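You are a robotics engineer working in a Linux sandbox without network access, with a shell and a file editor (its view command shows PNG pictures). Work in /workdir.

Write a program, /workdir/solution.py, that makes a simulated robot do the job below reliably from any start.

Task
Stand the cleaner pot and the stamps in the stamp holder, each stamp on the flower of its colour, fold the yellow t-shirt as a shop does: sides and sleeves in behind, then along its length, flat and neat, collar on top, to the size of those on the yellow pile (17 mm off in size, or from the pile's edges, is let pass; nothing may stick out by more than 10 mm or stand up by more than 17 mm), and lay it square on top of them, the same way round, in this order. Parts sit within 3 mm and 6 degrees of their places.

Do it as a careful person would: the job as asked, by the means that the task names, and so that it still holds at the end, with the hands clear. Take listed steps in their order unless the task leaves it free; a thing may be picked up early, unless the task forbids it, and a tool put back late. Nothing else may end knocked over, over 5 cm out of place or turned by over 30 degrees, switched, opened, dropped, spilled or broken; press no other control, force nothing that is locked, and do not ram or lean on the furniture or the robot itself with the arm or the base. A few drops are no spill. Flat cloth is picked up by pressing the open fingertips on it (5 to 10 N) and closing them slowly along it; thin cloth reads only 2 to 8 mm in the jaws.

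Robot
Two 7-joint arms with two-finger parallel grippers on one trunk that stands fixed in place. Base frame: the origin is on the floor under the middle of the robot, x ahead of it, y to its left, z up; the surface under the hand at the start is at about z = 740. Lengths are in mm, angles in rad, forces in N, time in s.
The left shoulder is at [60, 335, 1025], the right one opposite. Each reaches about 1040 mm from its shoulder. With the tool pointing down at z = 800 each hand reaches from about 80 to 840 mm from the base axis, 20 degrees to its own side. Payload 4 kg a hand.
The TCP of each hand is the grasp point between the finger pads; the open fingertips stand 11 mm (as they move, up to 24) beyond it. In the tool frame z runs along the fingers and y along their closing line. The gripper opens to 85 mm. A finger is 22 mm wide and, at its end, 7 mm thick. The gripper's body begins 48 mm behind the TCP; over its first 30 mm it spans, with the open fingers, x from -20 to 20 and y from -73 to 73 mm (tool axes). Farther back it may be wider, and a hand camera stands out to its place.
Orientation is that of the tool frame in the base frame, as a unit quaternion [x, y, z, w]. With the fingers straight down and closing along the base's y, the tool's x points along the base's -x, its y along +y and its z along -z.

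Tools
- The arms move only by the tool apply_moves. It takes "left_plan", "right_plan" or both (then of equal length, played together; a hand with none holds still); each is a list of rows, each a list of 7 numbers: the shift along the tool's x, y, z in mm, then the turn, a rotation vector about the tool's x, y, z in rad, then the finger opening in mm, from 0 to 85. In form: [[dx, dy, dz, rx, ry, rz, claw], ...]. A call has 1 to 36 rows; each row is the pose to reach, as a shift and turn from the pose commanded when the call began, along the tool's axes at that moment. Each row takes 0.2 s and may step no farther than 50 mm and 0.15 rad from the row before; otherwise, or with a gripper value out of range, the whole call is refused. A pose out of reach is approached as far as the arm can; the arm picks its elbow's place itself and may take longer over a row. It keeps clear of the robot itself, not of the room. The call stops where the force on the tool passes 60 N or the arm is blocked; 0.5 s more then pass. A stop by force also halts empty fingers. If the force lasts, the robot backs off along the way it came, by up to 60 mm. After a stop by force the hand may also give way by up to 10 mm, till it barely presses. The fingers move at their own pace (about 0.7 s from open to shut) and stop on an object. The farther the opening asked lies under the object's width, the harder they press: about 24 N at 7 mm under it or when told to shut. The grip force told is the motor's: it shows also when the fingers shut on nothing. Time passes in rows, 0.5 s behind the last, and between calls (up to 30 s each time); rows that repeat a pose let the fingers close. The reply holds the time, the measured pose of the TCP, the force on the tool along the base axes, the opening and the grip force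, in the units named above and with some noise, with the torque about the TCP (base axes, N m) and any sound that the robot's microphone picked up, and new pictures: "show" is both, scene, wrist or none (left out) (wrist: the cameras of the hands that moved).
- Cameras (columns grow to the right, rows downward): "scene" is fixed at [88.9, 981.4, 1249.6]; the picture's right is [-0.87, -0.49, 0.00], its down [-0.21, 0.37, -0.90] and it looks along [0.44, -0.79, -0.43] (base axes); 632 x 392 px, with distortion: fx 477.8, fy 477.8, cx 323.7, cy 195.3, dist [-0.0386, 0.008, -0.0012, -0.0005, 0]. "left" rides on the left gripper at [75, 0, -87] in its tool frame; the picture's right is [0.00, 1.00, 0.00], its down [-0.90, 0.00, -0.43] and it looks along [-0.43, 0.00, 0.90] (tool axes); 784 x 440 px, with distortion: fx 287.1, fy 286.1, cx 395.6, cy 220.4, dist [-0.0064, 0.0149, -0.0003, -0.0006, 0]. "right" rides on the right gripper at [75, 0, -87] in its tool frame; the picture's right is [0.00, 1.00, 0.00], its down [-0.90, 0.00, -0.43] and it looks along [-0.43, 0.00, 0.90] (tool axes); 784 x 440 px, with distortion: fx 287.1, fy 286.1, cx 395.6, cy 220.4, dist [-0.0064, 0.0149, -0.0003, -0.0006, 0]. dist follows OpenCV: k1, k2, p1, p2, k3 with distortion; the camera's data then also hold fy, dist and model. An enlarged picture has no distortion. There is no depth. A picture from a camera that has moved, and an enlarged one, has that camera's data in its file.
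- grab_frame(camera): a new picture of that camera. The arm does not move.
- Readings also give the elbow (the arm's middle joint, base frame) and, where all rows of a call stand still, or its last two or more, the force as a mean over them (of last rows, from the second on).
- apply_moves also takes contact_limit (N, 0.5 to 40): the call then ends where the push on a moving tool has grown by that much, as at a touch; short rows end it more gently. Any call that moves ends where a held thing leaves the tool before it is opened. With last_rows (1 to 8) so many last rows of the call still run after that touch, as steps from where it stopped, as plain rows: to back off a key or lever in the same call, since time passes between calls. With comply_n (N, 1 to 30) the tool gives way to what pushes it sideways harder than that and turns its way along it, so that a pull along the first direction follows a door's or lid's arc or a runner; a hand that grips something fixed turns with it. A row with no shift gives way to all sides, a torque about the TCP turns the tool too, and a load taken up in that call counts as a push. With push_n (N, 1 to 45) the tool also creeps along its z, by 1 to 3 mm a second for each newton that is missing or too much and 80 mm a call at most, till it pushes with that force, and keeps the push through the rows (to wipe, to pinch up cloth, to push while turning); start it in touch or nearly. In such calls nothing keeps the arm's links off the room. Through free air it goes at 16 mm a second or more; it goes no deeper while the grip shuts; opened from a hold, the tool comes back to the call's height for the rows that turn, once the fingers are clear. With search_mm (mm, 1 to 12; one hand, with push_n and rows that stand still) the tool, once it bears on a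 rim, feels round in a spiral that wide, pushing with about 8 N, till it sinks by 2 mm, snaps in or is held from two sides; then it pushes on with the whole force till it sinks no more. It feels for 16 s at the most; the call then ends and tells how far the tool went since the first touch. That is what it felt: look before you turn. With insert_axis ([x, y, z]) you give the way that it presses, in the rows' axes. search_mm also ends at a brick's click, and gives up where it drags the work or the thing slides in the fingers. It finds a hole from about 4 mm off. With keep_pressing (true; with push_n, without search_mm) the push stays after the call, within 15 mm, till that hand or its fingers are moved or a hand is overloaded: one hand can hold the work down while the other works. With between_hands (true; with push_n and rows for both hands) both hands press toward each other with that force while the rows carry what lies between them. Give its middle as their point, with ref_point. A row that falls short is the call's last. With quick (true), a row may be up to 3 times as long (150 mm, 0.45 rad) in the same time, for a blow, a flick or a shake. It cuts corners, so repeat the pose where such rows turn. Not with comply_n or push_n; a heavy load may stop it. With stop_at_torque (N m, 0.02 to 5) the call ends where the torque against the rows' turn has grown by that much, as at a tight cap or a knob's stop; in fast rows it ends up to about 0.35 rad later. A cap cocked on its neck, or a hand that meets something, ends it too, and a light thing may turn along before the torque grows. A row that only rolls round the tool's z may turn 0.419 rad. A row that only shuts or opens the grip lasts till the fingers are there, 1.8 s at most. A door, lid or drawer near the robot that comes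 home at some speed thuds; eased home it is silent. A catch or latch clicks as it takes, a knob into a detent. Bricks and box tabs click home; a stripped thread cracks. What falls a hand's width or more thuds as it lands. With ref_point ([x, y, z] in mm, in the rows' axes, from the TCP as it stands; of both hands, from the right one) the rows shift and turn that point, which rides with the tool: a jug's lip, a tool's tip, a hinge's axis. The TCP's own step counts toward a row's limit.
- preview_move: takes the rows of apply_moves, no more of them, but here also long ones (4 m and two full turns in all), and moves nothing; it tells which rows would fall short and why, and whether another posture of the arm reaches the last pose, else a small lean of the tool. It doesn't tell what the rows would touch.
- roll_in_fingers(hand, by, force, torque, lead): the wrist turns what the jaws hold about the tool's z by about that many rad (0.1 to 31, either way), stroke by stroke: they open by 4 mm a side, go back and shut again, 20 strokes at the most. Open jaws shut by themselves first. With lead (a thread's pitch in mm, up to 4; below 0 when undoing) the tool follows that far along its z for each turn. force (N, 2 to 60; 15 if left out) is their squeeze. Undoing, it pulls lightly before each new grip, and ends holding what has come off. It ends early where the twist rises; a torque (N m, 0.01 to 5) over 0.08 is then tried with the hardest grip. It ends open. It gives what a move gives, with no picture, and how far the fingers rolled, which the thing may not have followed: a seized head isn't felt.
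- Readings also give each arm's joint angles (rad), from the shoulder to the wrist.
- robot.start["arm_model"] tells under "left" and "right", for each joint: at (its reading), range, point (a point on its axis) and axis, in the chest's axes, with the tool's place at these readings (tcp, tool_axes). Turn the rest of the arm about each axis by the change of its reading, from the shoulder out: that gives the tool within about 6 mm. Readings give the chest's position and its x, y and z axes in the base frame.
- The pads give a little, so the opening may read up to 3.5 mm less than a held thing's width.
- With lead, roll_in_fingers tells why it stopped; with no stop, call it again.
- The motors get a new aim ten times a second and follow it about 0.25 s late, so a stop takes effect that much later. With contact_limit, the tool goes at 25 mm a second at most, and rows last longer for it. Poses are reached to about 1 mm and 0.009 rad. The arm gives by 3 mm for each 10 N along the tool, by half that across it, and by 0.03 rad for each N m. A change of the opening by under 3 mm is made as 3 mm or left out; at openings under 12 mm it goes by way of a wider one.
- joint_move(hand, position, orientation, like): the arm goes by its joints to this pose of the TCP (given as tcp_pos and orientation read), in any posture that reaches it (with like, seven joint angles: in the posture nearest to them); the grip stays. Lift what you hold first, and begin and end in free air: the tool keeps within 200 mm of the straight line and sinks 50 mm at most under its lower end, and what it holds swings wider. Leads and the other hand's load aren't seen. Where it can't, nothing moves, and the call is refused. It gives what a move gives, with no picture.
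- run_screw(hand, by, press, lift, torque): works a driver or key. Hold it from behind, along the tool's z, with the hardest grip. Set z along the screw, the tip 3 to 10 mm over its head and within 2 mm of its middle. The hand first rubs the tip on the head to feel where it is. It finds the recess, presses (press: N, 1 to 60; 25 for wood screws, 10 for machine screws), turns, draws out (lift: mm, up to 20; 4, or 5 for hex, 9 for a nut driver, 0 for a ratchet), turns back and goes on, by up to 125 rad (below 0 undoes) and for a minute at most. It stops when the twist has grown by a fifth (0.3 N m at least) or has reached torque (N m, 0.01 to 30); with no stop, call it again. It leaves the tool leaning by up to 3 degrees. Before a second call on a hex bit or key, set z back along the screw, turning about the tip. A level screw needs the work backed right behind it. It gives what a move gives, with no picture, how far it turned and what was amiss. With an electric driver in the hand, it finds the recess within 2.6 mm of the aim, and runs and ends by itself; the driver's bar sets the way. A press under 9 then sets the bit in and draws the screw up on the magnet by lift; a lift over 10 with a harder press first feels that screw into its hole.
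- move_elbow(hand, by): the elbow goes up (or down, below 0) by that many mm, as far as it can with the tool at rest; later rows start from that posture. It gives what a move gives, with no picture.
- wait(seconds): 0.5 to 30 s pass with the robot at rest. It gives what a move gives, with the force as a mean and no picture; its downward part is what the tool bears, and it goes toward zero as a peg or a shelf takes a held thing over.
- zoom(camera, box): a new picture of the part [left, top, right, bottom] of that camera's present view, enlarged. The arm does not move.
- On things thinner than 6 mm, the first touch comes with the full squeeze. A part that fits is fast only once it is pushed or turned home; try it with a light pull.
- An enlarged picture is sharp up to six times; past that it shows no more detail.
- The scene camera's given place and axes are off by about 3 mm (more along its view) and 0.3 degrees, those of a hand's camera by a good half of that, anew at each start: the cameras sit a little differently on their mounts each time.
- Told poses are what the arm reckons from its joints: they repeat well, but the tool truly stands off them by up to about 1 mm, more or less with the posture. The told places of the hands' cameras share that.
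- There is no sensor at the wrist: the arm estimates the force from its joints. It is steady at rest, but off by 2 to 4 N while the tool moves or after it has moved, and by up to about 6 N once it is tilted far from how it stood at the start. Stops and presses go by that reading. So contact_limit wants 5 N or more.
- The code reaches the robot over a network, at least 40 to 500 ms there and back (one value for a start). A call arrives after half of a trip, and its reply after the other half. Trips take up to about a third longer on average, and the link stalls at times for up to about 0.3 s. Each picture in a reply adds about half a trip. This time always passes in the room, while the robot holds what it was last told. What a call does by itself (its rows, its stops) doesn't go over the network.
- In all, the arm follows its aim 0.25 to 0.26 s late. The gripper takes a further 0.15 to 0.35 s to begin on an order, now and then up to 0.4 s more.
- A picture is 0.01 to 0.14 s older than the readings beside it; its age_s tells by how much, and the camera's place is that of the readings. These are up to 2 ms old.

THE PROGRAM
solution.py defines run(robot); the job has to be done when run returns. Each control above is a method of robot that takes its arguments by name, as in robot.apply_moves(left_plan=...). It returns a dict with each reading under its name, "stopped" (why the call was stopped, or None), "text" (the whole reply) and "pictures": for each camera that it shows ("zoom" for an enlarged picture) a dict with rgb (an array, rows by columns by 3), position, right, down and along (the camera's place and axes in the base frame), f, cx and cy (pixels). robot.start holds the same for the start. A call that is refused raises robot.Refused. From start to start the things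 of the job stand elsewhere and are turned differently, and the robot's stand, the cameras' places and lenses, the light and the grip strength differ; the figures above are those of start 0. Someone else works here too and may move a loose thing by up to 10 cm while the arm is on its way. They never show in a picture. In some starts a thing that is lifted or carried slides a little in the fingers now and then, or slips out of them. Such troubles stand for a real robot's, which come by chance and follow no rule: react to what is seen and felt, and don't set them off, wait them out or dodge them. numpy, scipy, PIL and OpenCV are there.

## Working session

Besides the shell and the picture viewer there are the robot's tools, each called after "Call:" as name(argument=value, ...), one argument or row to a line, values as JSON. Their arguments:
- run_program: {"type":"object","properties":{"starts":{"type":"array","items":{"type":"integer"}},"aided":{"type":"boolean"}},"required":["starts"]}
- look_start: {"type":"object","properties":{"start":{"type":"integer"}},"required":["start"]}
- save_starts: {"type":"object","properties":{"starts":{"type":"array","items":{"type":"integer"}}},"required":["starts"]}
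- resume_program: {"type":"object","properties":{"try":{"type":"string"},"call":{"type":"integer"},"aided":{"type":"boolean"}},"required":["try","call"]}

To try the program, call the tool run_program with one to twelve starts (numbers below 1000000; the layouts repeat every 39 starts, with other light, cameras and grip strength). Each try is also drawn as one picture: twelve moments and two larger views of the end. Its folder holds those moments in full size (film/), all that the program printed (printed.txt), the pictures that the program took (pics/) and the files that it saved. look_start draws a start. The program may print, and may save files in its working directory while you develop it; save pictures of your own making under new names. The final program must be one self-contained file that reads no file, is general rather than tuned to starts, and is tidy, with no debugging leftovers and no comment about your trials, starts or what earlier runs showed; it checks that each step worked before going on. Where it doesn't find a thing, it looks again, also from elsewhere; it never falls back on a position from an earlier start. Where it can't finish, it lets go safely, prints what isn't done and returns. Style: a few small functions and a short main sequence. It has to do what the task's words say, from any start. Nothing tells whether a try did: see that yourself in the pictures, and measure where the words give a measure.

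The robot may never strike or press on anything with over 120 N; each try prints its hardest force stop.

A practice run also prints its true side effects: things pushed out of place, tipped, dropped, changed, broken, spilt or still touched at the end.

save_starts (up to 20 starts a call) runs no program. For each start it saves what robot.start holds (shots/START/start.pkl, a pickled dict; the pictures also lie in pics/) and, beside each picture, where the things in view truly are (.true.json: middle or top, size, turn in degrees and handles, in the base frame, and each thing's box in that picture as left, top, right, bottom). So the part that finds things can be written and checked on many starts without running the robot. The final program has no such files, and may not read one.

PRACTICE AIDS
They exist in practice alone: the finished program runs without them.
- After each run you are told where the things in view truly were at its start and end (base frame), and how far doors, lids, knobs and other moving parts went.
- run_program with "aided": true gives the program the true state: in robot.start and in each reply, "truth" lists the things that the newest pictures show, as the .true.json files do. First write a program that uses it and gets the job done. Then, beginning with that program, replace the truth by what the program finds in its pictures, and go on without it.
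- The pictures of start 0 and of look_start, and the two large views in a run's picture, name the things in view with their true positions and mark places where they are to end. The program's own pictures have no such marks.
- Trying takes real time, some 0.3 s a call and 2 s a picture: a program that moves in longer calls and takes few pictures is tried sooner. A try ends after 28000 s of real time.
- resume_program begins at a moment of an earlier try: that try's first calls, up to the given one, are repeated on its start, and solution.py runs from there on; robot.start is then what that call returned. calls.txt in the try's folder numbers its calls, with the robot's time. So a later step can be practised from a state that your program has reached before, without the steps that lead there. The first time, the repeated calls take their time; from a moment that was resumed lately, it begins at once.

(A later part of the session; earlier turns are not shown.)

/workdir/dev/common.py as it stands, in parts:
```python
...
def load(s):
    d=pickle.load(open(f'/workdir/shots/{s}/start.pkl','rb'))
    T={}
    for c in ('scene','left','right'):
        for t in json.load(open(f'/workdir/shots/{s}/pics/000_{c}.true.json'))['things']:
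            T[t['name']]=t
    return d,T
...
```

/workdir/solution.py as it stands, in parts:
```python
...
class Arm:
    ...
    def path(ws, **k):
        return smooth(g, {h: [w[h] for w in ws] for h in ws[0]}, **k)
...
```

View /workdir/viz/s.png

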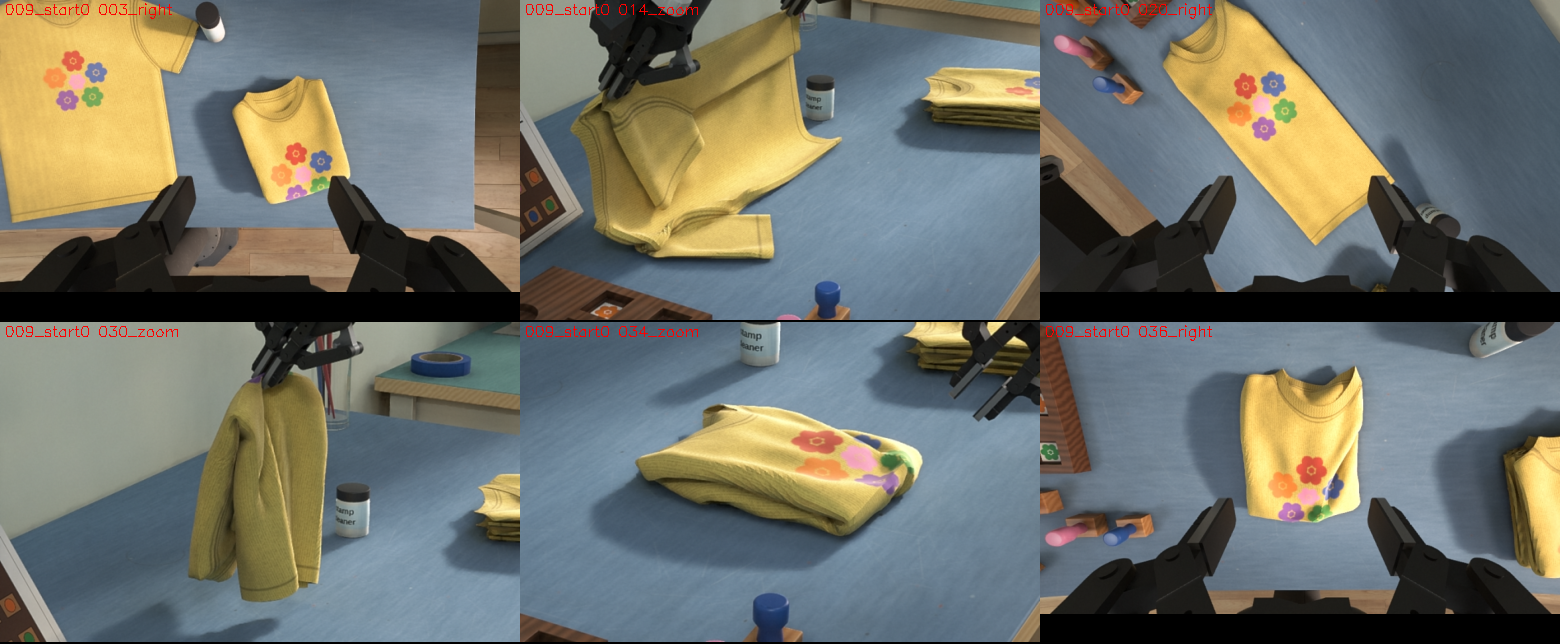

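```bash
cd /workdir
cat > dev/lib.py <<'EOF'
import cv2
import numpy as np
from scipy.optimize import least_squares
from scipy.spatial.transform import Rotation

HANDS = ("left", "right")
Z = np.array([0.0, 0.0, 1.0])
DOWN = Rotation.from_quat([0, 1, 0, 0])
FINGER, WRIST = 24.0, 309.0
UPPER_ARM, FOREARM = 420.8, 314.3


def heading(angle):
    return np.array([np.cos(np.radians(angle)), np.sin(np.radians(angle)), 0.0])


def bearing(v):
    return np.degrees(np.arctan2(v[1], v[0]))


def wrap(angle, period=360):
    return (angle + period / 2) % period - period / 2


def ease(t):
    t = np.clip(t, 0, 1)
    return t * t * (3 - 2 * t)


def steps(n):
    return np.arange(1, n + 1) / n


def pose(tip, yaw, claw, tilt=(0, 0)):
    """Fingertip place, tilt (the way the fingers point off the vertical, degrees), yaw (0: camera at -x) and opening."""
    return np.r_[tip, tilt[0], tilt[1], yaw, claw].astype(float)


def turn_of(p):
    return Rotation.from_rotvec(np.radians([p[4], -p[3], 0])) * Rotation.from_euler("z", p[5], degrees=True) * DOWN


def axis_of(p):
    angle = np.radians(np.hypot(p[3], p[4]))
    return np.r_[np.radians(p[3:5]) * np.sinc(angle / np.pi), -np.cos(angle)]


def tcp_of(p):
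    return p[:3] - FINGER * axis_of(p)


class Arm:
    def __init__(self, start, hand):
        m = start["arm_model"][hand]
        self.hand, self.side = hand, 1 if hand == "left" else -1
        self.at, self.limit = np.array(m["at"]), np.array(m["range"])
        self.point, self.axis = np.array(m["point"]) + start["chest position"], np.array(m["axis"])
        self.tcp, self.axes = np.array(m["tcp"]) + start["chest position"], np.array(m["tool_axes"]).T
        self.shoulder = self.point[1]

    def forward(self, q):
        turns = Rotation.from_rotvec(self.axis * (q - self.at)[:, None]).as_matrix()
        r, t, joints = np.eye(3), np.zeros(3), []
        for turn, p in zip(turns, self.point):
            joints.append(r @ p + t)
            t = t + r @ (p - turn @ p)
            r = r @ turn
        return r @ self.tcp + t, r @ self.axes, np.array(joints)

    def wrist(self, p):
        return p[:3] - (WRIST + FINGER) * axis_of(p)

    def middle_yaw(self, p):
        return bearing(self.wrist(p) - self.shoulder) + 180

    def posture(self, p, swivel=15.0):
        """Joint angles for a pose, with the elbow up and a little outward."""
        want = turn_of(p).as_matrix()
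        along = self.wrist(p) - self.shoulder
        out = heading(bearing(along) + 90 * self.side)
        up = np.cross(along / np.linalg.norm(along), out) * self.side
        normal = out * np.cos(np.radians(swivel)) - up * np.sin(np.radians(swivel))

        def miss(q):
            tcp, axes, joints = self.forward(q)
            return np.r_[tcp - tcp_of(p), 200 * (axes - want).ravel(), 0.03 * (joints[3] - joints[1]) @ normal]
        low, high = self.limit[:, 0] + 0.06, self.limit[:, 1] - 0.06
        low[3] = 0.25
        roll = -self.side * np.radians(wrap(p[5] - self.middle_yaw(p)))
        seed = np.clip([-np.radians(bearing(along)) * self.side, 0.7, 0, 1.2, 0, 1.2, roll], low + 0.01, high - 0.01)
        return least_squares(miss, seed, bounds=(low, high), max_nfev=40).x

    def strain(self, p):
        """How far a pose lies outside the arm's comfortable range; not above 0 within it."""
        along = self.wrist(p) - self.shoulder
        d = np.linalg.norm(along)
        along = along / d
        up = Z - along * along[2]
        a = np.arccos(np.clip((d * d + FOREARM ** 2 - UPPER_ARM ** 2) / (2 * d * FOREARM), -1, 1))
        forearm = along * np.cos(a) - up / np.linalg.norm(up) * np.sin(a)
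        return max(d - 712, 275 - d, 300 * (np.arccos(np.clip(forearm @ axis_of(p), -1, 1)) - 1.9))

    def eased(self, p, way=None):
        """The pose with the least extra tilt (along way, else along the arm) that the arm reaches well."""
        way = heading(bearing(p[:3] - self.shoulder)) if way is None else way
        tilts = sorted(np.arange(-60, 61, 1.0), key=abs)
        best, least = p, np.inf
        for tilt in tilts:
            q = p + np.r_[0, 0, 0, tilt * way[:2], 0, 0]
            strain = self.strain(q)
            if strain <= 0:
                return q
            if strain < least:
                best, least = q, strain
        return best


class Rig:
    def __init__(self, robot, start=None):
        self.robot, self.read = robot, dict(robot.start)
        self.arms = {h: Arm(start or robot.start, h) for h in HANDS}
        self.claw = {h: float(np.clip(self.read[h + "_width"], 0, 85)) for h in HANDS}

    def take(self, reply):
        self.read.update(reply)
        return reply

    def width(self, hand):
        return self.read[hand + "_width"]

    def force(self, hand):
        return np.array(self.read[hand + "_ft_force"])

    def at(self, hand):
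        turn = Rotation.from_quat(self.read[hand + "_orientation"])
        z, arm = turn.apply(Z), self.arms[hand]
        tilt = heading(bearing(z)) * np.degrees(np.arccos(np.clip(-z[2], -1, 1)))
        x = (Rotation.from_rotvec(np.radians([-tilt[1], tilt[0], 0])) * turn).apply([-1, 0, 0])
        p = pose(self.read[hand + "_tcp_pos"] + FINGER * z, bearing(x), self.claw[hand], tilt)
        near = arm.middle_yaw(p) - arm.side * np.degrees(self.read[hand + "_joint angles"][6])
        p[5] = near + wrap(p[5] - near)
        return p

    def rows(self, hand, poses):
        back = Rotation.from_quat(self.read[hand + "_orientation"]).inv()
        return [np.r_[back.apply(tcp_of(p) - self.read[hand + "_tcp_pos"]), (back * turn_of(p)).as_rotvec(), p[6]].tolist() for p in poses]

    def go(self, ways, step=46.0, **options):
        """Takes the hands through their lists of poses, together. False if they were stopped or fell short."""
        ways = {h: np.atleast_2d(w) for h, w in ways.items()}
        tracks = {h: [self.at(h)] for h in ways}
        for i in range(max(map(len, ways.values()))):
            legs = {h: (tracks[h][-1], w[min(i, len(w) - 1)]) for h, w in ways.items()}
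            n = max(max(np.linalg.norm(tcp_of(b) - tcp_of(a)) / step, np.linalg.norm((b - a)[3:6]) / 7.5) for a, b in legs.values())
            for h, (a, b) in legs.items():
                tracks[h] += [np.r_[(a + (b - a) * t)[:6], b[6]] for t in steps(max(1, int(np.ceil(n))))]
        for i in range(1, len(next(iter(tracks.values()))), 36):
            reply = self.take(self.robot.apply_moves(**{h + "_plan": self.rows(h, t[i:i + 36]) for h, t in tracks.items()}, **options))
            self.claw.update({h: t[i:i + 36][-1][6] for h, t in tracks.items()})
            if reply["stopped"] or "out of reach" in reply["text"]:
                note(reply)
                return False
        return True

    def jump(self, hand, p):
        self.take(self.robot.joint_move(hand=hand, position=tcp_of(p).tolist(), orientation=turn_of(p).as_quat().tolist(),
                                        like=self.arms[hand].posture(p).tolist()))


def project(cam, pts):
    d = np.asarray(pts, float) - cam["position"]
    z = np.maximum(d @ cam["along"], 1e-3)
    x, y = d @ cam["right"] / z, d @ cam["down"] / z
    k1, k2, p1, p2, k3 = cam.get("dist", np.zeros(5))
    r2 = np.minimum(x * x + y * y, 4.0)
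    s = 1 + r2 * (k1 + r2 * (k2 + r2 * k3))
    return np.stack([cam["cx"] + cam["f"] * (x * s + 2 * p1 * x * y + p2 * (r2 + 2 * x * x)),
                     cam["cy"] + cam.get("fy", cam["f"]) * (y * s + p1 * (r2 + 2 * y * y) + 2 * p2 * x * y)], -1)
EOF
cat > dev/dbg.py <<'EOF'

import time
T0 = time.time()
np.set_printoptions(precision=1, suppress=True, linewidth=200)
_p = print
_log = open('log.txt', 'w')
def print(*a, **k):
    _p(*a, file=_log); _log.flush()
def note(reply):
    print('  !!', reply['stopped'], [l[:260] for l in reply['text'].split('\n') if 'out of reach' in l])
def snap(g, c, r=300):
    cam = g.robot.start["pictures"]["scene"]
    m = project(cam, c); k = r * cam["f"] / np.linalg.norm(np.asarray(c) - cam["position"])
    h, w = cam["rgb"].shape[:2]
    box = [int(max(0, m[0] - k)), int(max(0, m[1] - k * .62)), int(min(w, m[0] + k)), int(min(h, m[1] + k * .62))]
    return g.robot.zoom(camera="scene", box=box)
def say(g, tag):
    print(f"{tag} t={g.read['time']} real={time.time()-T0:.0f}", *(f"{h[0]}: {g.at(h)[:6]} f{g.force(h)[2]} w{g.width(h)}" for h in HANDS))
def shirt_truth(rep):
    t = [t for t in rep.get("truth", []) if t["name"] == "yellow t-shirt"]
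    return t[0] if t else None
def st(rep, tag):
    t = shirt_truth(rep)
    if t:
        c = np.array(t['corners'])[:, :2]
        print(tag, 'top', t['top_z'], 'sides', np.linalg.norm(c - np.roll(c, 1, 0), axis=1), 'c', t['corners'], 'own', t['own_corners'], 'neck', t.get('neck'))
    return t
EOF
python3 - <<'EOF'
import sys,json; sys.path.insert(0,'dev')
from common import *
key={}
for s in range(39):
    d,T=load(s)
    tr={t['name']:t for t in json.load(open(f'/workdir/shots/{s}/pics/000_scene.true.json'))['things']}
    key[s]=[round(x) for x in d['left_tcp_pos']+d['right_tcp_pos']] if isinstance(d['left_tcp_pos'],list) else [round(x) for x in list(d['left_tcp_pos'])+list(d['right_tcp_pos'])]
print(key)
print(T.keys()); print(T['yellow t-shirt']); print(d['arm_model']['left']['range'])
EOF
```

```text
{0: [481, 552, 1017, 376, 7, 1001], 1: [507, 486, 1002, 375, 30, 1049], 2: [515, 358, 1071, 536, -89, 982], 3: [510, 365, 1026, 447, -104, 1066], 4: [521, 349, 1019, 533, -105, 1003], 5: [427, 498, 1090, 375, 26, 987], 6: [468, 276, 1024, 449, -95, 1075], 7: [477, 474, 995, 375, 16, 1020], 8: [455, 396, 1029, 377, 3, 1027], 9: [472, 436, 1017, 376, -24, 1085], 10: [483, 480, 1056, 375, -29, 1044], 11: [541, 317, 988, 447, -107, 1067], 12: [502, 209, 1027, 417, -193, 1073], 13: [469, 417, 1074, 376, -16, 1039], 14: [516, 264, 984, 447, -109, 1051], 15: [512, 467, 1008, 458, -38, 994], 16: [470, 337, 1008, 443, -123, 1043], 17: [485, 245, 1048, 513, -180, 1014], 18: [484, 399, 1037, 459, -29, 986], 19: [478, 333, 1018, 455, -69, 1085], 20: [561, 529, 988, 374, -40, 1016], 21: [515, 357, 992, 528, -126, 1023], 22: [556, 505, 1004, 376, -5, 1013], 23: [505, 200, 1052, 498, -219, 1041], 24: [439, 321, 1061, 535, -96, 993], 25: [425, 430, 1084, 376, -19, 1054], 26: [465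, 283, 1049, 510, -189, 1001], 27: [465, 281, 1072, 520, -161, 1038], 28: [431, 332, 1064, 374, -32, 1018], 29: [487, 394, 989, 376, -15, 1001], 30: [471, 272, 1041, 423, -182, 1072], 31: [478, 406, 1089, 375, -32, 1069], 32: [476, 409, 1000, 455, -63, 993], 33: [462, 347, 1018, 373, -51, 1049], 34: [461, 289, 1046, 524, -143, 995], 35: [462, 286, 1021, 496, -223, 1055], 36: [468, 276, 1045, 526, -138, 1025], 37: [419, 467, 1090, 376, -1, 1061], 38: [500, 545, 1030, 374, 43, 984]}
dict_keys(['red fabric stamp', 'blue fabric stamp', 'green fabric stamp', 'purple fabric stamp', 'pink fabric stamp', 'orange fabric stamp', 'cleaner pot', 'yellow t-shirt', 'stamp holder', 'leaflet'])
{'name': 'yellow t-shirt', 'centre': [576.0, 51.0, 742.0], 'corners': [[729.0, -180.0, 743.0], [650.0, 318.0, 743.0], [321.0, 179.0, 742.0], [373.0, -150.0, 742.0]], 'top_z': 748.0, 'own_corners': [[321.0, 179.0, 742.0], [373.0, -150.0, 742.0], [729.0, -180.0, 743.0], [650.0, 318.0, 743.0]], 'lies_open': 1.0, 'neck': [776.0, 83.0, 742.0], 'box': [227, 107, 523, 395]}
[[-3.05433, 3.05433], [-2.19911, 2.19911], [-3.05433, 3.05433], [0.03491, 2.53073], [-3.05433, 3.05433], [-2.04204, 2.04204], [-3.05433, 3.05433]]
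```

```bash
cd /workdir && cat > dev/e5.py <<'EOF'

KEY = {(481,552):0,(477,474):7,(455,396):8,(478,406):31,(476,409):32,(483,480):10,(487,394):29,(556,505):22,(472,436):9,(500,545):38}
VAR = {0:('collar',170,1,36,7,0),7:('collar',80,1,36,7,1),8:('hem',170,1,36,7,0),31:('hem',80,1,36,7,1),32:('collar',120,1,60,10,0),10:('hem',120,1,60,10,0),
       29:('collar',120,2,36,7,0),22:('hem',120,2,36,7,0),9:('collar',170,1,24,12,0),38:('hem',170,1,24,12,0)}

def up(p, dz, claw=None):
    q = p + np.r_[0, 0, dz, 0, 0, 0, 0]
    if claw is not None: q[6] = claw
    return q

def pinch(g, tgt, force=7, direct=0, over=8):
    g.go({h: [up(p, 50), up(p, over + 12), up(p, over)] for h, p in tgt.items()})
    w = next(iter(tgt.values()))[6]
    cl = [w] * 5 + ([0, 0] if direct else [w * .72, max(12, w * .42), 0, 0])
    g.take(g.robot.apply_moves(**{h + '_plan': [[0, 0, 0, 0, 0, 0, float(c)] for c in cl] for h in tgt}, push_n=force))
    g.claw.update({h: 0 for h in tgt}); say(g, 'pinch')

def letgo(g, hands, w=18):
    at = {h: g.at(h) for h in hands}
    g.go({h: [np.r_[p[:3] - k * axis_of(p), p[3:6], w] for k in (0, 6, 25, 70)] for h, p in at.items()})

def view(g, c, tag, high=330, hand='right'):
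    a = g.arms[hand]
    p = pose(np.r_[c[:2], c[2] + high - 130] - [22, 0, 0], 180, 85, (25, 0))
    g.go({hand: a.eased(p)})
    r = g.robot.grab_frame(camera=hand); say(g, tag)
    return r

def run(robot):
    g = Rig(robot); L, R = g.arms['left'], g.arms['right']
    k = min(KEY, key=lambda k: np.linalg.norm(np.array(k) - robot.start['left_tcp_pos'][:2])); var = VAR[KEY[k]]
    print('var', KEY[k], var)
    over, H, hands, cw, cf, direct = var
    tr = shirt_truth(robot.start); xs, ys = tr['centre'][:2]
    c = np.array(tr['own_corners']); o = (c[0] + c[1]) / 2; o[2] = 740
    a0 = bearing(c[0] - c[1]) - 90; U, V = heading(a0), heading(a0 + 90)
    S = lambda a, b, z=0: o + a * U + b * V + z * Z
    g.jump('right', R.eased(pose([xs - 100, ys - 370, 980], 180, 85, (25, 0))))
    pile = max((t for t in robot.grab_frame(camera='right')['truth'] if 'folded' in t['name']), key=lambda t: t['centre'][2]); print(pile)
    pc = np.r_[pile['centre'][:2], 778]; pa = pile['yaw'] + 90
    P = lambda a, b, z=0: pc + a * heading(pa) + b * heading(pa + 90) + z * Z
    far, near = L.eased(pose(S(398, 92), a0 + 180, 28), U), R.eased(pose(S(22, 92), a0 + 180, 28), U)
    g.jump('left', L.eased(up(far, 120)))
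    pinch(g, dict(left=far, right=near), direct=direct)
    def both(w, z, t, u=(398, 22), w2=None, z2=None):
        return dict(left=L.eased(pose(S(u[0], w, z), a0 + 180, 0, t * V + far[3:6] * [1, 1, 0])), right=R.eased(pose(S(u[1], w if w2 is None else w2, z if z2 is None else z2), a0 + 180, 0, t * V)))
    def path(ws, **k):
        return g.go({h: [w[h] for w in ws] for h in ws[0]}, **k)
    ws = [both(92 + 168 * ease((t - .1) / .8), 4 + 356 * ease(t * .9 + .1), 35 * ease(t * 1.3)) for t in steps(14)]
    ws += [both(260, 360, 35)] * 2
    ws += [both(w, z, 35) for w, z in [(255, 348), (240, 335), (215, 320), (185, 300)]] + [both(185 - 290 * t, 300 - 284 * t, 35) for t in steps(12)] + [both(-125, 12, 35)]
    ok = path(ws); say(g, 'laid1')
    if not ok: return
    letgo(g, HANDS)
    g.go(dict(left=L.eased(pose(S(330, 330, 160), a0 + 180, 28)), right=R.eased(pose(S(190, -20, 240), a0 + 180, 85, 25 * U))))
    tr = st(robot.grab_frame(camera='right'), 'down')
    c = np.array(tr['own_corners']); loc = np.stack([(c - o) @ U, (c - o) @ V], 1); print(loc)
    hem, cuff = loc[1] + [20, -20], loc[2] + [-22, -32]
    we = loc[1, 1] - 65.5
    far, near = L.eased(pose(S(*cuff), a0 + 180, 28), U), R.eased(pose(S(*hem), a0 + 180, 28), U)
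    pinch(g, dict(left=far, right=near), direct=direct)
    def arc(w0, w1, t, h, z1): return (w0 + w1) / 2 + (w0 - w1) / 2 * np.cos(np.pi * t), 3 + (z1 - 3) * t + h * np.sin(np.pi * t)
    ws = []
    for t in steps(14):
        a, b = (arc(w, 2 * we - w + 27, t, .8 * (w - we - 12), z1) for w, z1 in ((cuff[1], 18), (hem[1], 12)))
        ws.append(both(*a, 35 * ease(t * 1.3), (cuff[0], hem[0]), *b))
    ok = path(ws); say(g, 'laid2')
    if not ok: return
    letgo(g, HANDS)
    g.go(dict(left=L.eased(pose(S(330, 300, 160), a0 + 230, 28)), right=R.eased(pose(S(190, -40, 220), a0 + 180, 85, 25 * U))))
    tr = st(robot.grab_frame(camera='right'), 'strip'); snap(g, S(220, -40), 260)
    c = np.array(tr['corners']); loc = np.stack([(c - o) @ U, (c - o) @ V], 1); print(loc)
    wc = loc[:, 1].mean(); u0 = np.sort(loc[:, 0])[:2].mean(); print('wc', wc, 'u0', u0)
    def two(u, z, t=0, claw=0, half=68):
        return dict(left=L.eased(pose(S(u0 + u, wc + half, z), a0 + 270, claw, t * U - 12 * V), None if claw == 0 else V), right=R.eased(pose(S(u0 + u, wc - half, z), a0 + 90, claw, t * U + 12 * V), None if claw == 0 else V))
    ua, ub, sg = (405, 27, 1) if over == 'collar' else (20, 384, -1)
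    path([two(ua, 120, 0, 34)])
    pinch(g, two(ua, 0, 0, 34), over=18, direct=direct)
    ws = [two(*arc(ua, ub, t, H, 24), sg * 30 * ease(t * 1.5)) for t in steps(18)]
    ok = path(ws[:10]); snap(g, S(220, wc, 60), 260); ok = ok and path(ws[10:]); say(g, 'laid3')
    if not ok: return
    letgo(g, HANDS)
    um = 115 if over == 'collar' else 335
    g.go(dict(left=L.eased(pose(S(300, 280, 160), a0 + 270, 28)), right=R.eased(pose(S(um - 22, wc, 150), a0 + 180, 85, 25 * U))))
    st(robot.grab_frame(camera='right'), 'packet'); snap(g, S(um, wc), 180)
    d = {36: 187, 60: 200, 24: 190}[cw]
    uf = 201 if over == 'collar' else 217
    up_ = uf - sg * d
    if hands == 2:
        path([two(up_, 120, 0, cw)])
        pinch(g, two(up_, 0, 0, cw), cf, over=28)
        ws = [two(uf - sg * d * np.cos(t * np.pi / 2), 10 + 215 * np.sin(t * np.pi / 2)) for t in steps(10)]
        path(ws + [two(235, 225)] * 2); snap(g, S(220, wc, 100), 220)
        path([two(235 - 180 * np.sin(t * np.pi / 2) ** 1.3, 16 + 180 * np.cos(t * np.pi / 2) ** 1.3, (-10 if over == 'collar' else 40) * ease(t * 2)) for t in steps(12)]); say(g, 'laid4')
        letgo(g, HANDS)
        g.go(dict(left=L.eased(pose(S(300, 280, 160), a0 + 270, 28)), right=R.eased(pose(S(100, wc, 150), a0 + 180, 85, 25 * U))))
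        st(robot.grab_frame(camera='right'), 'end'); snap(g, S(120, wc), 180)
        return
    p0 = R.eased(pose(S(u0 + up_, wc), a0 + 270, cw), V)
    g.go(dict(right=up(p0, 110), left=L.eased(pose(S(300, 380, 200), a0 + 220, 28))))
    pinch(g, dict(right=p0), cf, over=28)
    ws = [R.eased(pose(S(u0 + uf - sg * d * np.cos(t * np.pi / 2), wc, 10 + 250 * np.sin(t * np.pi / 2)), a0 + 270, 0)) for t in steps(10)]
    a, b = ws[-1], R.eased(pose(P(-112, 0, 222), pa + 90, 0))
    g.go(dict(right=ws + [R.eased(a + (b - a) * ease(t)) for t in steps(20)] + [b] * 2)); snap(g, P(-112, 0, 100), 220); say(g, 'hang')
    tl = 10 if over == 'collar' else -40
    g.go(dict(right=[R.eased(pose(P(-112 + (d - 12) * np.sin(t * np.pi / 2) ** 1.3, 0, 16 + (d - 5) * max(0, np.cos(t * np.pi / 2)) ** 1.3), pa + 90, 0, tl * ease(t * 2) * heading(pa))) for t in steps(12)])); say(g, 'laid4')
    letgo(g, ['right'])
    g.go(dict(right=R.eased(pose(P(-22, 0, 170), pa + 180, 85, 25 * heading(pa)))))
    r = robot.grab_frame(camera='right'); st(r, 'end'); snap(g, pc, 180); print([t for t in r['truth'] if 'folded' in t['name']])
EOF
cat dev/lib.py dev/dbg.py dev/e5.py > solution.py && python3 -c "
import solution as s, pickle, numpy as np
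d=pickle.load(open('shots/0/start.pkl','rb'))
class R: start=d
g=s.Rig(R)
for h in s.HANDS: s._p(g.at(h), g.arms[h].posture(g.at(h)), g.read[h+'_joint angles'], g.rows(h,[g.at(h)]))
"
```

```text
[481.1 551.5 993.4   0.    0.  360.   85. ] [-0.8  0.5 -0.5  1.4  0.2  1.3 -2.8] [-0.056, 0.468, 0.682, 1.431, -0.297, 1.346, -2.391] [[0.0, 0.0, 0.0, -0.0, -0.0, 2.4492935982947064e-16, 85.0]]
[376.4   7.4 977.3   0.   -0.1 360.   85. ] [ 0.5  0.5 -0.5  1.5  0.2  1.3  2.1] [0.805, 0.403, -0.016, 1.494, 0.009, 1.244, 2.32] [[0.0, 1.1972621152291438e-12, -2.3945266249849127e-15, 4.9877636743023146e-14, -1.224645574593402e-19, 2.4492948229402813e-16, 85.0]]
```

Call:
run_program(
  starts=[0,7,8,31,32,10,29,22,9,38],
  aided=true,
)

```text
start 0: the program ran to its end; ended at 109 s after 37 calls; force stops 0; side effects: none; picture: runs/010_start0/film.png
truly, at the start (base frame, mm): red fabric stamp middle [400.0, 541.0, 764.0], turned -64.0 degrees; blue fabric stamp middle [437.0, 249.0, 764.0], turned -86.0 degrees; green fabric stamp middle [364.0, 431.0, 764.0], turned -52.0 degrees; purple fabric stamp middle [446.0, 479.0, 764.0], turned -11.0 degrees; pink fabric stamp middle [440.0, 320.0, 764.0], turned -90.0 degrees; orange fabric stamp middle [479.0, 381.0, 764.0], turned -86.0 degrees; cleaner pot middle [707.0, -271.0, 769.0], turned 169.0 degrees; yellow t-shirt middle [576.0, 1.0, 742.0], its own corners (two of the hem, then the upper outer ends) [[321.0, 129.0, 742.0], [373.0, -200.0, 742.0], [729.0, -230.0, 743.0], [650.0, 268.0, 743.0]], the middle of its top edge [776.0, 33.0, 742.0], 100% lying open; stamp holder middle [621.0, 400.0, 751.0], turned -90.0 degrees
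truly, at the end (base frame, mm): red fabric stamp middle [400.0, 541.0, 764.0], turned -64.0 degrees; blue fabric stamp middle [437.0, 249.0, 764.0], turned -86.0 degrees; green fabric stamp middle [364.0, 431.0, 764.0], turned -52.0 degrees; purple fabric stamp middle [446.0, 479.0, 764.0], turned -11.0 degrees; pink fabric stamp middle [440.0, 320.0, 764.0], turned -90.0 degrees; orange fabric stamp middle [479.0, 381.0, 764.0], turned -86.0 degrees; cleaner pot middle [707.0, -271.0, 769.0], turned 169.0 degrees; yellow t-shirt middle [583.0, -32.0, 747.0], its own corners (two of the hem, then the upper outer ends) [[358.0, -89.0, 753.0], [360.0, -12.0, 764.0], [683.0, -15.0, 763.0], [684.0, 49.0, 746.0]], the middle of its top edge [780.0, -10.0, 742.0], 53% lying open; folded yellow t-shirt middle [490.0, -423.0, 771.0], turned -72.0 degrees; stamp holder middle [621.0, 400.0, 751.0], turned -90.0 degrees; folded yellow t-shirt middle [492.0, -428.0, 750.0], turned -74.0 degrees; leaflet middle [866.0, 385.0, 873.0], turned -84.0 degrees

start 7: the program ran to its end; ended at 114 s after 36 calls; force stops 0; side effects: none; picture: runs/010_start7/film.png
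truly, at the start (base frame, mm): red fabric stamp middle [336.0, 517.0, 764.0], turned -72.0 degrees; blue fabric stamp middle [438.0, 221.0, 764.0], turned -109.0 degrees; green fabric stamp middle [393.0, 336.0, 764.0], turned 149.0 degrees; purple fabric stamp middle [343.0, 450.0, 764.0], turned -69.0 degrees; pink fabric stamp middle [311.0, 360.0, 764.0], turned -115.0 degrees; orange fabric stamp middle [436.0, 451.0, 764.0], turned -160.0 degrees; cleaner pot middle [744.0, -298.0, 769.0], turned -146.0 degrees; yellow t-shirt middle [526.0, 1.0, 742.0], its own corners (two of the hem, then the upper outer ends) [[271.0, 129.0, 742.0], [323.0, -200.0, 742.0], [679.0, -230.0, 743.0], [600.0, 268.0, 743.0]], the middle of its top edge [726.0, 33.0, 742.0], 100% lying open; stamp holder middle [571.0, 400.0, 751.0], turned -90.0 degrees; leaflet middle [878.0, 448.0, 873.0], turned -91.0 degrees
truly, at the end (base frame, mm): red fabric stamp middle [336.0, 517.0, 764.0], turned -72.0 degrees; blue fabric stamp middle [438.0, 221.0, 764.0], turned -109.0 degrees; green fabric stamp middle [393.0, 336.0, 764.0], turned 149.0 degrees; purple fabric stamp middle [343.0, 450.0, 764.0], turned -69.0 degrees; pink fabric stamp middle [311.0, 360.0, 764.0], turned -115.0 degrees; orange fabric stamp middle [436.0, 451.0, 764.0], turned -160.0 degrees; cleaner pot middle [744.0, -298.0, 769.0], turned -146.0 degrees; yellow t-shirt middle [417.0, -48.0, 752.0], its own corners (two of the hem, then the upper outer ends) [[316.0, -93.0, 748.0], [309.0, 6.0, 755.0], [425.0, -33.0, 745.0], [383.0, 6.0, 759.0]], the middle of its top edge [312.0, -73.0, 748.0], 28% lying open; folded yellow t-shirt middle [490.0, -391.0, 771.0], turned -71.0 degrees; stamp holder middle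 [571.0, 400.0, 751.0], turned -90.0 degrees; folded yellow t-shirt middle [492.0, -396.0, 750.0], turned -74.0 degrees; leaflet middle [878.0, 448.0, 873.0], turned -91.0 degrees

start 8: the program ran to its end; ended at 129 s after 37 calls; force stops 0; side effects: none; picture: runs/010_start8/film.png
truly, at the start (base frame, mm): red fabric stamp middle [444.0, 577.0, 764.0], turned -95.0 degrees; blue fabric stamp middle [391.0, 245.0, 764.0], turned -133.0 degrees; green fabric stamp middle [346.0, 413.0, 764.0], turned -51.0 degrees; purple fabric stamp middle [433.0, 495.0, 764.0], turned -89.0 degrees; pink fabric stamp middle [393.0, 314.0, 764.0], turned -69.0 degrees; orange fabric stamp middle [326.0, 301.0, 764.0], turned -8.0 degrees; cleaner pot middle [791.0, -247.0, 769.0], turned -76.0 degrees; yellow t-shirt middle [526.0, 1.0, 742.0], its own corners (two of the hem, then the upper outer ends) [[271.0, 129.0, 742.0], [323.0, -200.0, 742.0], [679.0, -230.0, 743.0], [600.0, 268.0, 743.0]], the middle of its top edge [726.0, 33.0, 742.0], 100% lying open; stamp holder middle [571.0, 400.0, 751.0], turned -90.0 degrees; folded yellow t-shirt middle [415.0, -313.0, 771.0], turned -89.0 degrees; folded yellow t-shirt middle [414.0, -321.0, 750.0], turned -92.0 degrees; leaflet middle [839.0, 390.0, 873.0], turned -89.0 degrees
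truly, at the end (base frame, mm): red fabric stamp middle [444.0, 577.0, 764.0], turned -95.0 degrees; blue fabric stamp middle [391.0, 245.0, 764.0], turned -133.0 degrees; green fabric stamp middle [346.0, 413.0, 764.0], turned -51.0 degrees; purple fabric stamp middle [433.0, 495.0, 764.0], turned -89.0 degrees; pink fabric stamp middle [393.0, 314.0, 764.0], turned -69.0 degrees; orange fabric stamp middle [326.0, 301.0, 764.0], turned -8.0 degrees; cleaner pot middle [791.0, -247.0, 769.0], turned -76.0 degrees; yellow t-shirt middle [606.0, -34.0, 754.0], its own corners (two of the hem, then the upper outer ends) [[678.0, -45.0, 790.0], [543.0, -134.0, 762.0], [627.0, -12.0, 765.0], [622.0, 43.0, 751.0]], the middle of its top edge [721.0, -18.0, 742.0], 26% lying open; folded yellow t-shirt middle [420.0, -325.0, 771.0], turned -86.0 degrees; stamp holder middle [571.0, 400.0, 751.0], turned -90.0 degrees; folded yellow t-shirt middle [416.0, -325.0, 750.0], turned -90.0 degrees; leaflet middle [839.0, 390.0, 873.0], turned -89.0 degrees

start 31: the program ran to its end; ended at 115 s after 37 calls; force stops 0; side effects: none; picture: runs/010_start31/film.png
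truly, at the start (base frame, mm): red fabric stamp middle [515.0, 540.0, 764.0], turned -99.0 degrees; blue fabric stamp middle [511.0, 215.0, 764.0], turned -176.0 degrees; green fabric stamp middle [380.0, 421.0, 764.0], turned -57.0 degrees; purple fabric stamp middle [460.0, 473.0, 764.0], turned -98.0 degrees; pink fabric stamp middle [423.0, 241.0, 764.0], turned -39.0 degrees; orange fabric stamp middle [470.0, 375.0, 764.0], turned -89.0 degrees; cleaner pot middle [741.0, -306.0, 769.0], turned 173.0 degrees; yellow t-shirt middle [576.0, 1.0, 742.0], its own corners (two of the hem, then the upper outer ends) [[321.0, 129.0, 742.0], [373.0, -200.0, 742.0], [729.0, -230.0, 743.0], [650.0, 268.0, 743.0]], the middle of its top edge [776.0, 33.0, 742.0], 100% lying open; stamp holder middle [621.0, 400.0, 751.0], turned -90.0 degrees; folded yellow t-shirt middle [501.0, -329.0, 771.0], turned -75.0 degrees
truly, at the end (base frame, mm): red fabric stamp middle [515.0, 540.0, 764.0], turned -99.0 degrees; blue fabric stamp middle [511.0, 215.0, 764.0], turned -176.0 degrees; green fabric stamp middle [380.0, 421.0, 764.0], turned -57.0 degrees; purple fabric stamp middle [460.0, 473.0, 764.0], turned -98.0 degrees; pink fabric stamp middle [423.0, 241.0, 764.0], turned -39.0 degrees; orange fabric stamp middle [470.0, 375.0, 764.0], turned -89.0 degrees; cleaner pot middle [741.0, -306.0, 769.0], turned 173.0 degrees; yellow t-shirt middle [669.0, -21.0, 752.0], its own corners (two of the hem, then the upper outer ends) [[747.0, -22.0, 766.0], [760.0, 66.0, 762.0], [691.0, -15.0, 765.0], [676.0, 45.0, 745.0]], the middle of its top edge [772.0, -17.0, 742.0], 26% lying open; folded yellow t-shirt middle [501.0, -329.0, 771.0], turned -75.0 degrees; stamp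 holder middle [621.0, 400.0, 751.0], turned -90.0 degrees; folded yellow t-shirt middle [504.0, -331.0, 750.0], turned -78.0 degrees; leaflet middle [902.0, 428.0, 873.0], turned -99.0 degrees

start 32: the program ran to its end; ended at 111 s after 37 calls; force stops 0; side effects: none; picture: runs/010_start32/film.png
truly, at the start (base frame, mm): red fabric stamp middle [413.0, 539.0, 764.0], turned -47.0 degrees; blue fabric stamp middle [415.0, 200.0, 764.0], turned -135.0 degrees; green fabric stamp middle [477.0, 320.0, 764.0], turned -46.0 degrees; purple fabric stamp middle [565.0, 554.0, 764.0], turned -4.0 degrees; pink fabric stamp middle [408.0, 313.0, 764.0], turned -49.0 degrees; orange fabric stamp middle [363.0, 383.0, 764.0], turned -133.0 degrees; cleaner pot middle [804.0, -182.0, 769.0], turned 26.0 degrees; yellow t-shirt middle [576.0, 1.0, 742.0], its own corners (two of the hem, then the upper outer ends) [[321.0, 129.0, 742.0], [373.0, -200.0, 742.0], [729.0, -230.0, 743.0], [650.0, 268.0, 743.0]], the middle of its top edge [776.0, 33.0, 742.0], 100% lying open; stamp holder middle [621.0, 400.0, 751.0], turned -90.0 degrees; leaflet middle [861.0, 448.0, 873.0], turned -84.0 degrees; folded yellow t-shirt middle [471.0, -427.0, 771.0], turned -90.0 degrees; folded yellow t-shirt middle [470.0, -437.0, 750.0], turned -93.0 degrees
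truly, at the end (base frame, mm): red fabric stamp middle [413.0, 539.0, 764.0], turned -47.0 degrees; blue fabric stamp middle [415.0, 201.0, 764.0], turned -135.0 degrees; green fabric stamp middle [477.0, 320.0, 764.0], turned -46.0 degrees; purple fabric stamp middle [565.0, 554.0, 764.0], turned -4.0 degrees; pink fabric stamp middle [408.0, 313.0, 764.0], turned -49.0 degrees; orange fabric stamp middle [363.0, 383.0, 764.0], turned -133.0 degrees; cleaner pot middle [804.0, -182.0, 769.0], turned 26.0 degrees; yellow t-shirt middle [584.0, -34.0, 747.0], its own corners (two of the hem, then the upper outer ends) [[359.0, -89.0, 748.0], [364.0, -36.0, 757.0], [689.0, -19.0, 777.0], [683.0, 51.0, 746.0]], the middle of its top edge [780.0, -11.0, 742.0], 52% lying open; folded yellow t-shirt middle [471.0, -427.0, 771.0], turned -90.0 degrees; stamp holder middle [621.0, 400.0, 751.0], turned -90.0 degrees; folded yellow t-shirt middle [470.0, -437.0, 750.0], turned -93.0 degrees; leaflet middle [861.0, 448.0, 873.0], turned -84.0 degrees

start 10: the program ran to its end; ended at 110 s after 36 calls; force stops 0; side effects: none; picture: runs/010_start10/film.png
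truly, at the start (base frame, mm): red fabric stamp middle [376.0, 505.0, 764.0], turned -51.0 degrees; blue fabric stamp middle [411.0, 181.0, 764.0], turned 60.0 degrees; green fabric stamp middle [346.0, 387.0, 764.0], turned -67.0 degrees; purple fabric stamp middle [523.0, 484.0, 764.0], turned -75.0 degrees; pink fabric stamp middle [323.0, 141.0, 764.0], turned -59.0 degrees; orange fabric stamp middle [403.0, 274.0, 764.0], turned -74.0 degrees; cleaner pot middle [567.0, -309.0, 769.0], turned 175.0 degrees; yellow t-shirt middle [526.0, -49.0, 742.0], its own corners (two of the hem, then the upper outer ends) [[271.0, 79.0, 742.0], [323.0, -250.0, 742.0], [679.0, -280.0, 743.0], [600.0, 218.0, 743.0]], the middle of its top edge [726.0, -17.0, 742.0], 100% lying open; stamp holder middle [571.0, 350.0, 751.0], turned -90.0 degrees
truly, at the end (base frame, mm): red fabric stamp middle [376.0, 505.0, 764.0], turned -51.0 degrees; blue fabric stamp middle [411.0, 181.0, 764.0], turned 60.0 degrees; green fabric stamp middle [346.0, 387.0, 764.0], turned -67.0 degrees; purple fabric stamp middle [523.0, 484.0, 764.0], turned -75.0 degrees; pink fabric stamp middle [323.0, 141.0, 764.0], turned -59.0 degrees; orange fabric stamp middle [403.0, 274.0, 764.0], turned -74.0 degrees; cleaner pot middle [567.0, -309.0, 769.0], turned 175.0 degrees; yellow t-shirt middle [560.0, -115.0, 753.0], its own corners (two of the hem, then the upper outer ends) [[517.0, -80.0, 775.0], [488.0, -127.0, 760.0], [590.0, -113.0, 765.0], [585.0, -30.0, 747.0]], the middle of its top edge [691.0, -58.0, 742.0], 35% lying open; folded yellow t-shirt middle [475.0, -477.0, 771.0], turned -98.0 degrees; stamp holder middle [571.0, 350.0, 751.0], turned -90.0 degrees; folded yellow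 t-shirt middle [472.0, -491.0, 750.0], turned -101.0 degrees; leaflet middle [848.0, 291.0, 873.0], turned -87.0 degrees

start 29: the program ran to its end; ended at 81 s after 22 calls; force stops 0; side effects: shirt is still touched; picture: runs/010_start29/film.png
truly, at the start (base frame, mm): red fabric stamp middle [313.0, 452.0, 764.0], turned -94.0 degrees; blue fabric stamp middle [477.0, 180.0, 764.0], turned -172.0 degrees; green fabric stamp middle [309.0, 359.0, 764.0], turned -51.0 degrees; purple fabric stamp middle [373.0, 429.0, 764.0], turned -85.0 degrees; pink fabric stamp middle [398.0, 276.0, 764.0], turned 71.0 degrees; orange fabric stamp middle [302.0, 279.0, 764.0], turned -124.0 degrees; cleaner pot middle [711.0, -369.0, 769.0], turned -15.0 degrees; yellow t-shirt middle [526.0, -49.0, 742.0], its own corners (two of the hem, then the upper outer ends) [[271.0, 79.0, 742.0], [323.0, -250.0, 742.0], [679.0, -280.0, 743.0], [600.0, 218.0, 743.0]], the middle of its top edge [726.0, -17.0, 742.0], 100% lying open; stamp holder middle [571.0, 350.0, 751.0], turned -90.0 degrees; leaflet middle [853.0, 321.0, 873.0], turned -90.0 degrees
truly, at the end (base frame, mm): red fabric stamp middle [313.0, 452.0, 764.0], turned -94.0 degrees; blue fabric stamp middle [477.0, 180.0, 764.0], turned -172.0 degrees; green fabric stamp middle [309.0, 359.0, 764.0], turned -51.0 degrees; purple fabric stamp middle [373.0, 429.0, 764.0], turned -85.0 degrees; pink fabric stamp middle [398.0, 276.0, 764.0], turned 71.0 degrees; orange fabric stamp middle [302.0, 279.0, 764.0], turned -124.0 degrees; cleaner pot middle [711.0, -369.0, 769.0], turned -15.0 degrees; yellow t-shirt middle [423.0, -98.0, 765.0], its own corners (two of the hem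, then the upper outer ends) [[321.0, -145.0, 755.0], [324.0, -71.0, 766.0], [405.0, -71.0, 751.0], [389.0, -40.0, 788.0]], the middle of its top edge [367.0, -115.0, 849.0], 26% lying open; folded yellow t-shirt middle [438.0, -466.0, 771.0], turned -73.0 degrees; folded yellow t-shirt middle [440.0, -470.0, 750.0], turned -75.0 degrees

start 22: the program ran to its end; ended at 105 s after 36 calls; force stops 0; side effects: none; picture: runs/010_start22/film.png
truly, at the start (base frame, mm): red fabric stamp middle [307.0, 425.0, 764.0], turned -83.0 degrees; blue fabric stamp middle [351.0, 177.0, 764.0], turned -129.0 degrees; green fabric stamp middle [347.0, 365.0, 764.0], turned -4.0 degrees; purple fabric stamp middle [404.0, 471.0, 764.0], turned -122.0 degrees; pink fabric stamp middle [363.0, 269.0, 764.0], turned -74.0 degrees; orange fabric stamp middle [431.0, 282.0, 764.0], turned -117.0 degrees; cleaner pot middle [680.0, -334.0, 769.0], turned 74.0 degrees; yellow t-shirt middle [514.0, -46.0, 742.0], its own corners (two of the hem, then the upper outer ends) [[258.0, 80.0, 742.0], [314.0, -249.0, 742.0], [669.0, -276.0, 743.0], [585.0, 222.0, 743.0]], the middle of its top edge [714.0, -12.0, 742.0], 100% lying open; stamp holder middle [571.0, 350.0, 751.0], turned -90.0 degrees; leaflet middle [871.0, 310.0, 873.0], turned -96.0 degrees
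truly, at the end (base frame, mm): red fabric stamp middle [307.0, 425.0, 764.0], turned -83.0 degrees; blue fabric stamp middle [351.0, 177.0, 764.0], turned -129.0 degrees; green fabric stamp middle [347.0, 365.0, 764.0], turned -4.0 degrees; purple fabric stamp middle [404.0, 471.0, 764.0], turned -122.0 degrees; pink fabric stamp middle [363.0, 269.0, 764.0], turned -74.0 degrees; orange fabric stamp middle [431.0, 282.0, 764.0], turned -117.0 degrees; cleaner pot middle [680.0, -334.0, 769.0], turned 74.0 degrees; yellow t-shirt middle [590.0, -54.0, 754.0], its own corners (two of the hem, then the upper outer ends) [[577.0, 12.0, 782.0], [707.0, -2.0, 747.0], [605.0, -65.0, 759.0], [611.0, 4.0, 747.0]], the middle of its top edge [707.0, -52.0, 742.0], 26% lying open; stamp holder middle [571.0, 350.0, 751.0], turned -90.0 degrees; leaflet middle [871.0, 310.0, 873.0], turned -96.0 degrees; folded yellow t-shirt middle [429.0, -470.0, 771.0], turned -83.0 degrees; folded yellow t-shirt middle [431.0, -475.0, 750.0], turned -86.0 degrees

start 9: the program ran to its end; ended at 123 s after 37 calls; force stops 0; side effects: none; picture: runs/010_start9/film.png
truly, at the start (base frame, mm): red fabric stamp middle [433.0, 594.0, 764.0], turned -115.0 degrees; blue fabric stamp middle [475.0, 264.0, 764.0], turned -114.0 degrees; green fabric stamp middle [403.0, 470.0, 764.0], turned -24.0 degrees; purple fabric stamp middle [491.0, 566.0, 764.0], turned -96.0 degrees; pink fabric stamp middle [384.0, 315.0, 764.0], turned -96.0 degrees; orange fabric stamp middle [414.0, 384.0, 764.0], turned -4.0 degrees; cleaner pot middle [656.0, -252.0, 769.0], turned 79.0 degrees; yellow t-shirt middle [569.0, 41.0, 742.0], its own corners (two of the hem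, then the upper outer ends) [[314.0, 168.0, 742.0], [367.0, -160.0, 742.0], [723.0, -190.0, 743.0], [642.0, 308.0, 743.0]], the middle of its top edge [769.0, 73.0, 742.0], 100% lying open; stamp holder middle [621.0, 450.0, 751.0], turned -90.0 degrees; folded yellow t-shirt middle [455.0, -300.0, 771.0], turned -90.0 degrees; leaflet middle [879.0, 422.0, 873.0], turned -80.0 degrees; folded yellow t-shirt middle [454.0, -309.0, 750.0], turned -92.0 degrees
truly, at the end (base frame, mm): red fabric stamp middle [433.0, 594.0, 764.0], turned -115.0 degrees; blue fabric stamp middle [475.0, 264.0, 764.0], turned -114.0 degrees; green fabric stamp middle [403.0, 470.0, 764.0], turned -24.0 degrees; purple fabric stamp middle [491.0, 566.0, 764.0], turned -96.0 degrees; pink fabric stamp middle [384.0, 315.0, 764.0], turned -96.0 degrees; orange fabric stamp middle [414.0, 384.0, 764.0], turned -4.0 degrees; cleaner pot middle [656.0, -252.0, 769.0], turned 79.0 degrees; yellow t-shirt middle [574.0, 11.0, 747.0], its own corners (two of the hem, then the upper outer ends) [[351.0, -50.0, 755.0], [347.0, 23.0, 759.0], [665.0, 29.0, 767.0], [674.0, 89.0, 745.0]], the middle of its top edge [772.0, 32.0, 742.0], 54% lying open; folded yellow t-shirt middle [455.0, -300.0, 771.0], turned -90.0 degrees; stamp holder middle [621.0, 450.0, 751.0], turned -90.0 degrees; folded yellow t-shirt middle [454.0, -309.0, 750.0], turned -92.0 degrees; leaflet middle [879.0, 422.0, 873.0], turned -80.0 degrees

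start 38: the program ran to its end; ended at 121 s after 37 calls; force stops 0; side effects: none; picture: runs/010_start38/film.png
truly, at the start (base frame, mm): red fabric stamp middle [372.0, 547.0, 764.0], turned -79.0 degrees; blue fabric stamp middle [378.0, 247.0, 764.0], turned -80.0 degrees; green fabric stamp middle [343.0, 460.0, 764.0], turned -78.0 degrees; purple fabric stamp middle [438.0, 598.0, 764.0], turned 98.0 degrees; pink fabric stamp middle [449.0, 356.0, 764.0], turned -47.0 degrees; orange fabric stamp middle [475.0, 518.0, 764.0], turned -124.0 degrees; cleaner pot middle [657.0, -293.0, 769.0], turned -144.0 degrees; yellow t-shirt middle [576.0, 51.0, 742.0], its own corners (two of the hem, then the upper outer ends) [[321.0, 179.0, 742.0], [373.0, -150.0, 742.0], [729.0, -180.0, 743.0], [650.0, 318.0, 743.0]], the middle of its top edge [776.0, 83.0, 742.0], 100% lying open; stamp holder middle [621.0, 450.0, 751.0], turned -90.0 degrees; leaflet middle [850.0, 472.0, 873.0], turned -90.0 degrees
truly, at the end (base frame, mm): red fabric stamp middle [372.0, 547.0, 764.0], turned -79.0 degrees; blue fabric stamp middle [378.0, 247.0, 764.0], turned -80.0 degrees; green fabric stamp middle [343.0, 460.0, 764.0], turned -78.0 degrees; purple fabric stamp middle [438.0, 598.0, 764.0], turned 98.0 degrees; pink fabric stamp middle [449.0, 356.0, 764.0], turned -47.0 degrees; orange fabric stamp middle [475.0, 518.0, 764.0], turned -124.0 degrees; cleaner pot middle [657.0, -293.0, 769.0], turned -144.0 degrees; yellow t-shirt middle [667.0, 35.0, 752.0], its own corners (two of the hem, then the upper outer ends) [[793.0, 23.0, 745.0], [781.0, 101.0, 743.0], [681.0, 31.0, 768.0], [671.0, 100.0, 746.0]], the middle of its top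 edge [768.0, 39.0, 742.0], 27% lying open; folded yellow t-shirt middle [479.0, -368.0, 771.0], turned -92.0 degrees; stamp holder middle [621.0, 450.0, 751.0], turned -90.0 degrees; folded yellow t-shirt middle [478.0, -378.0, 750.0], turned -95.0 degrees; leaflet middle [850.0, 472.0, 873.0], turned -90.0 degrees
```

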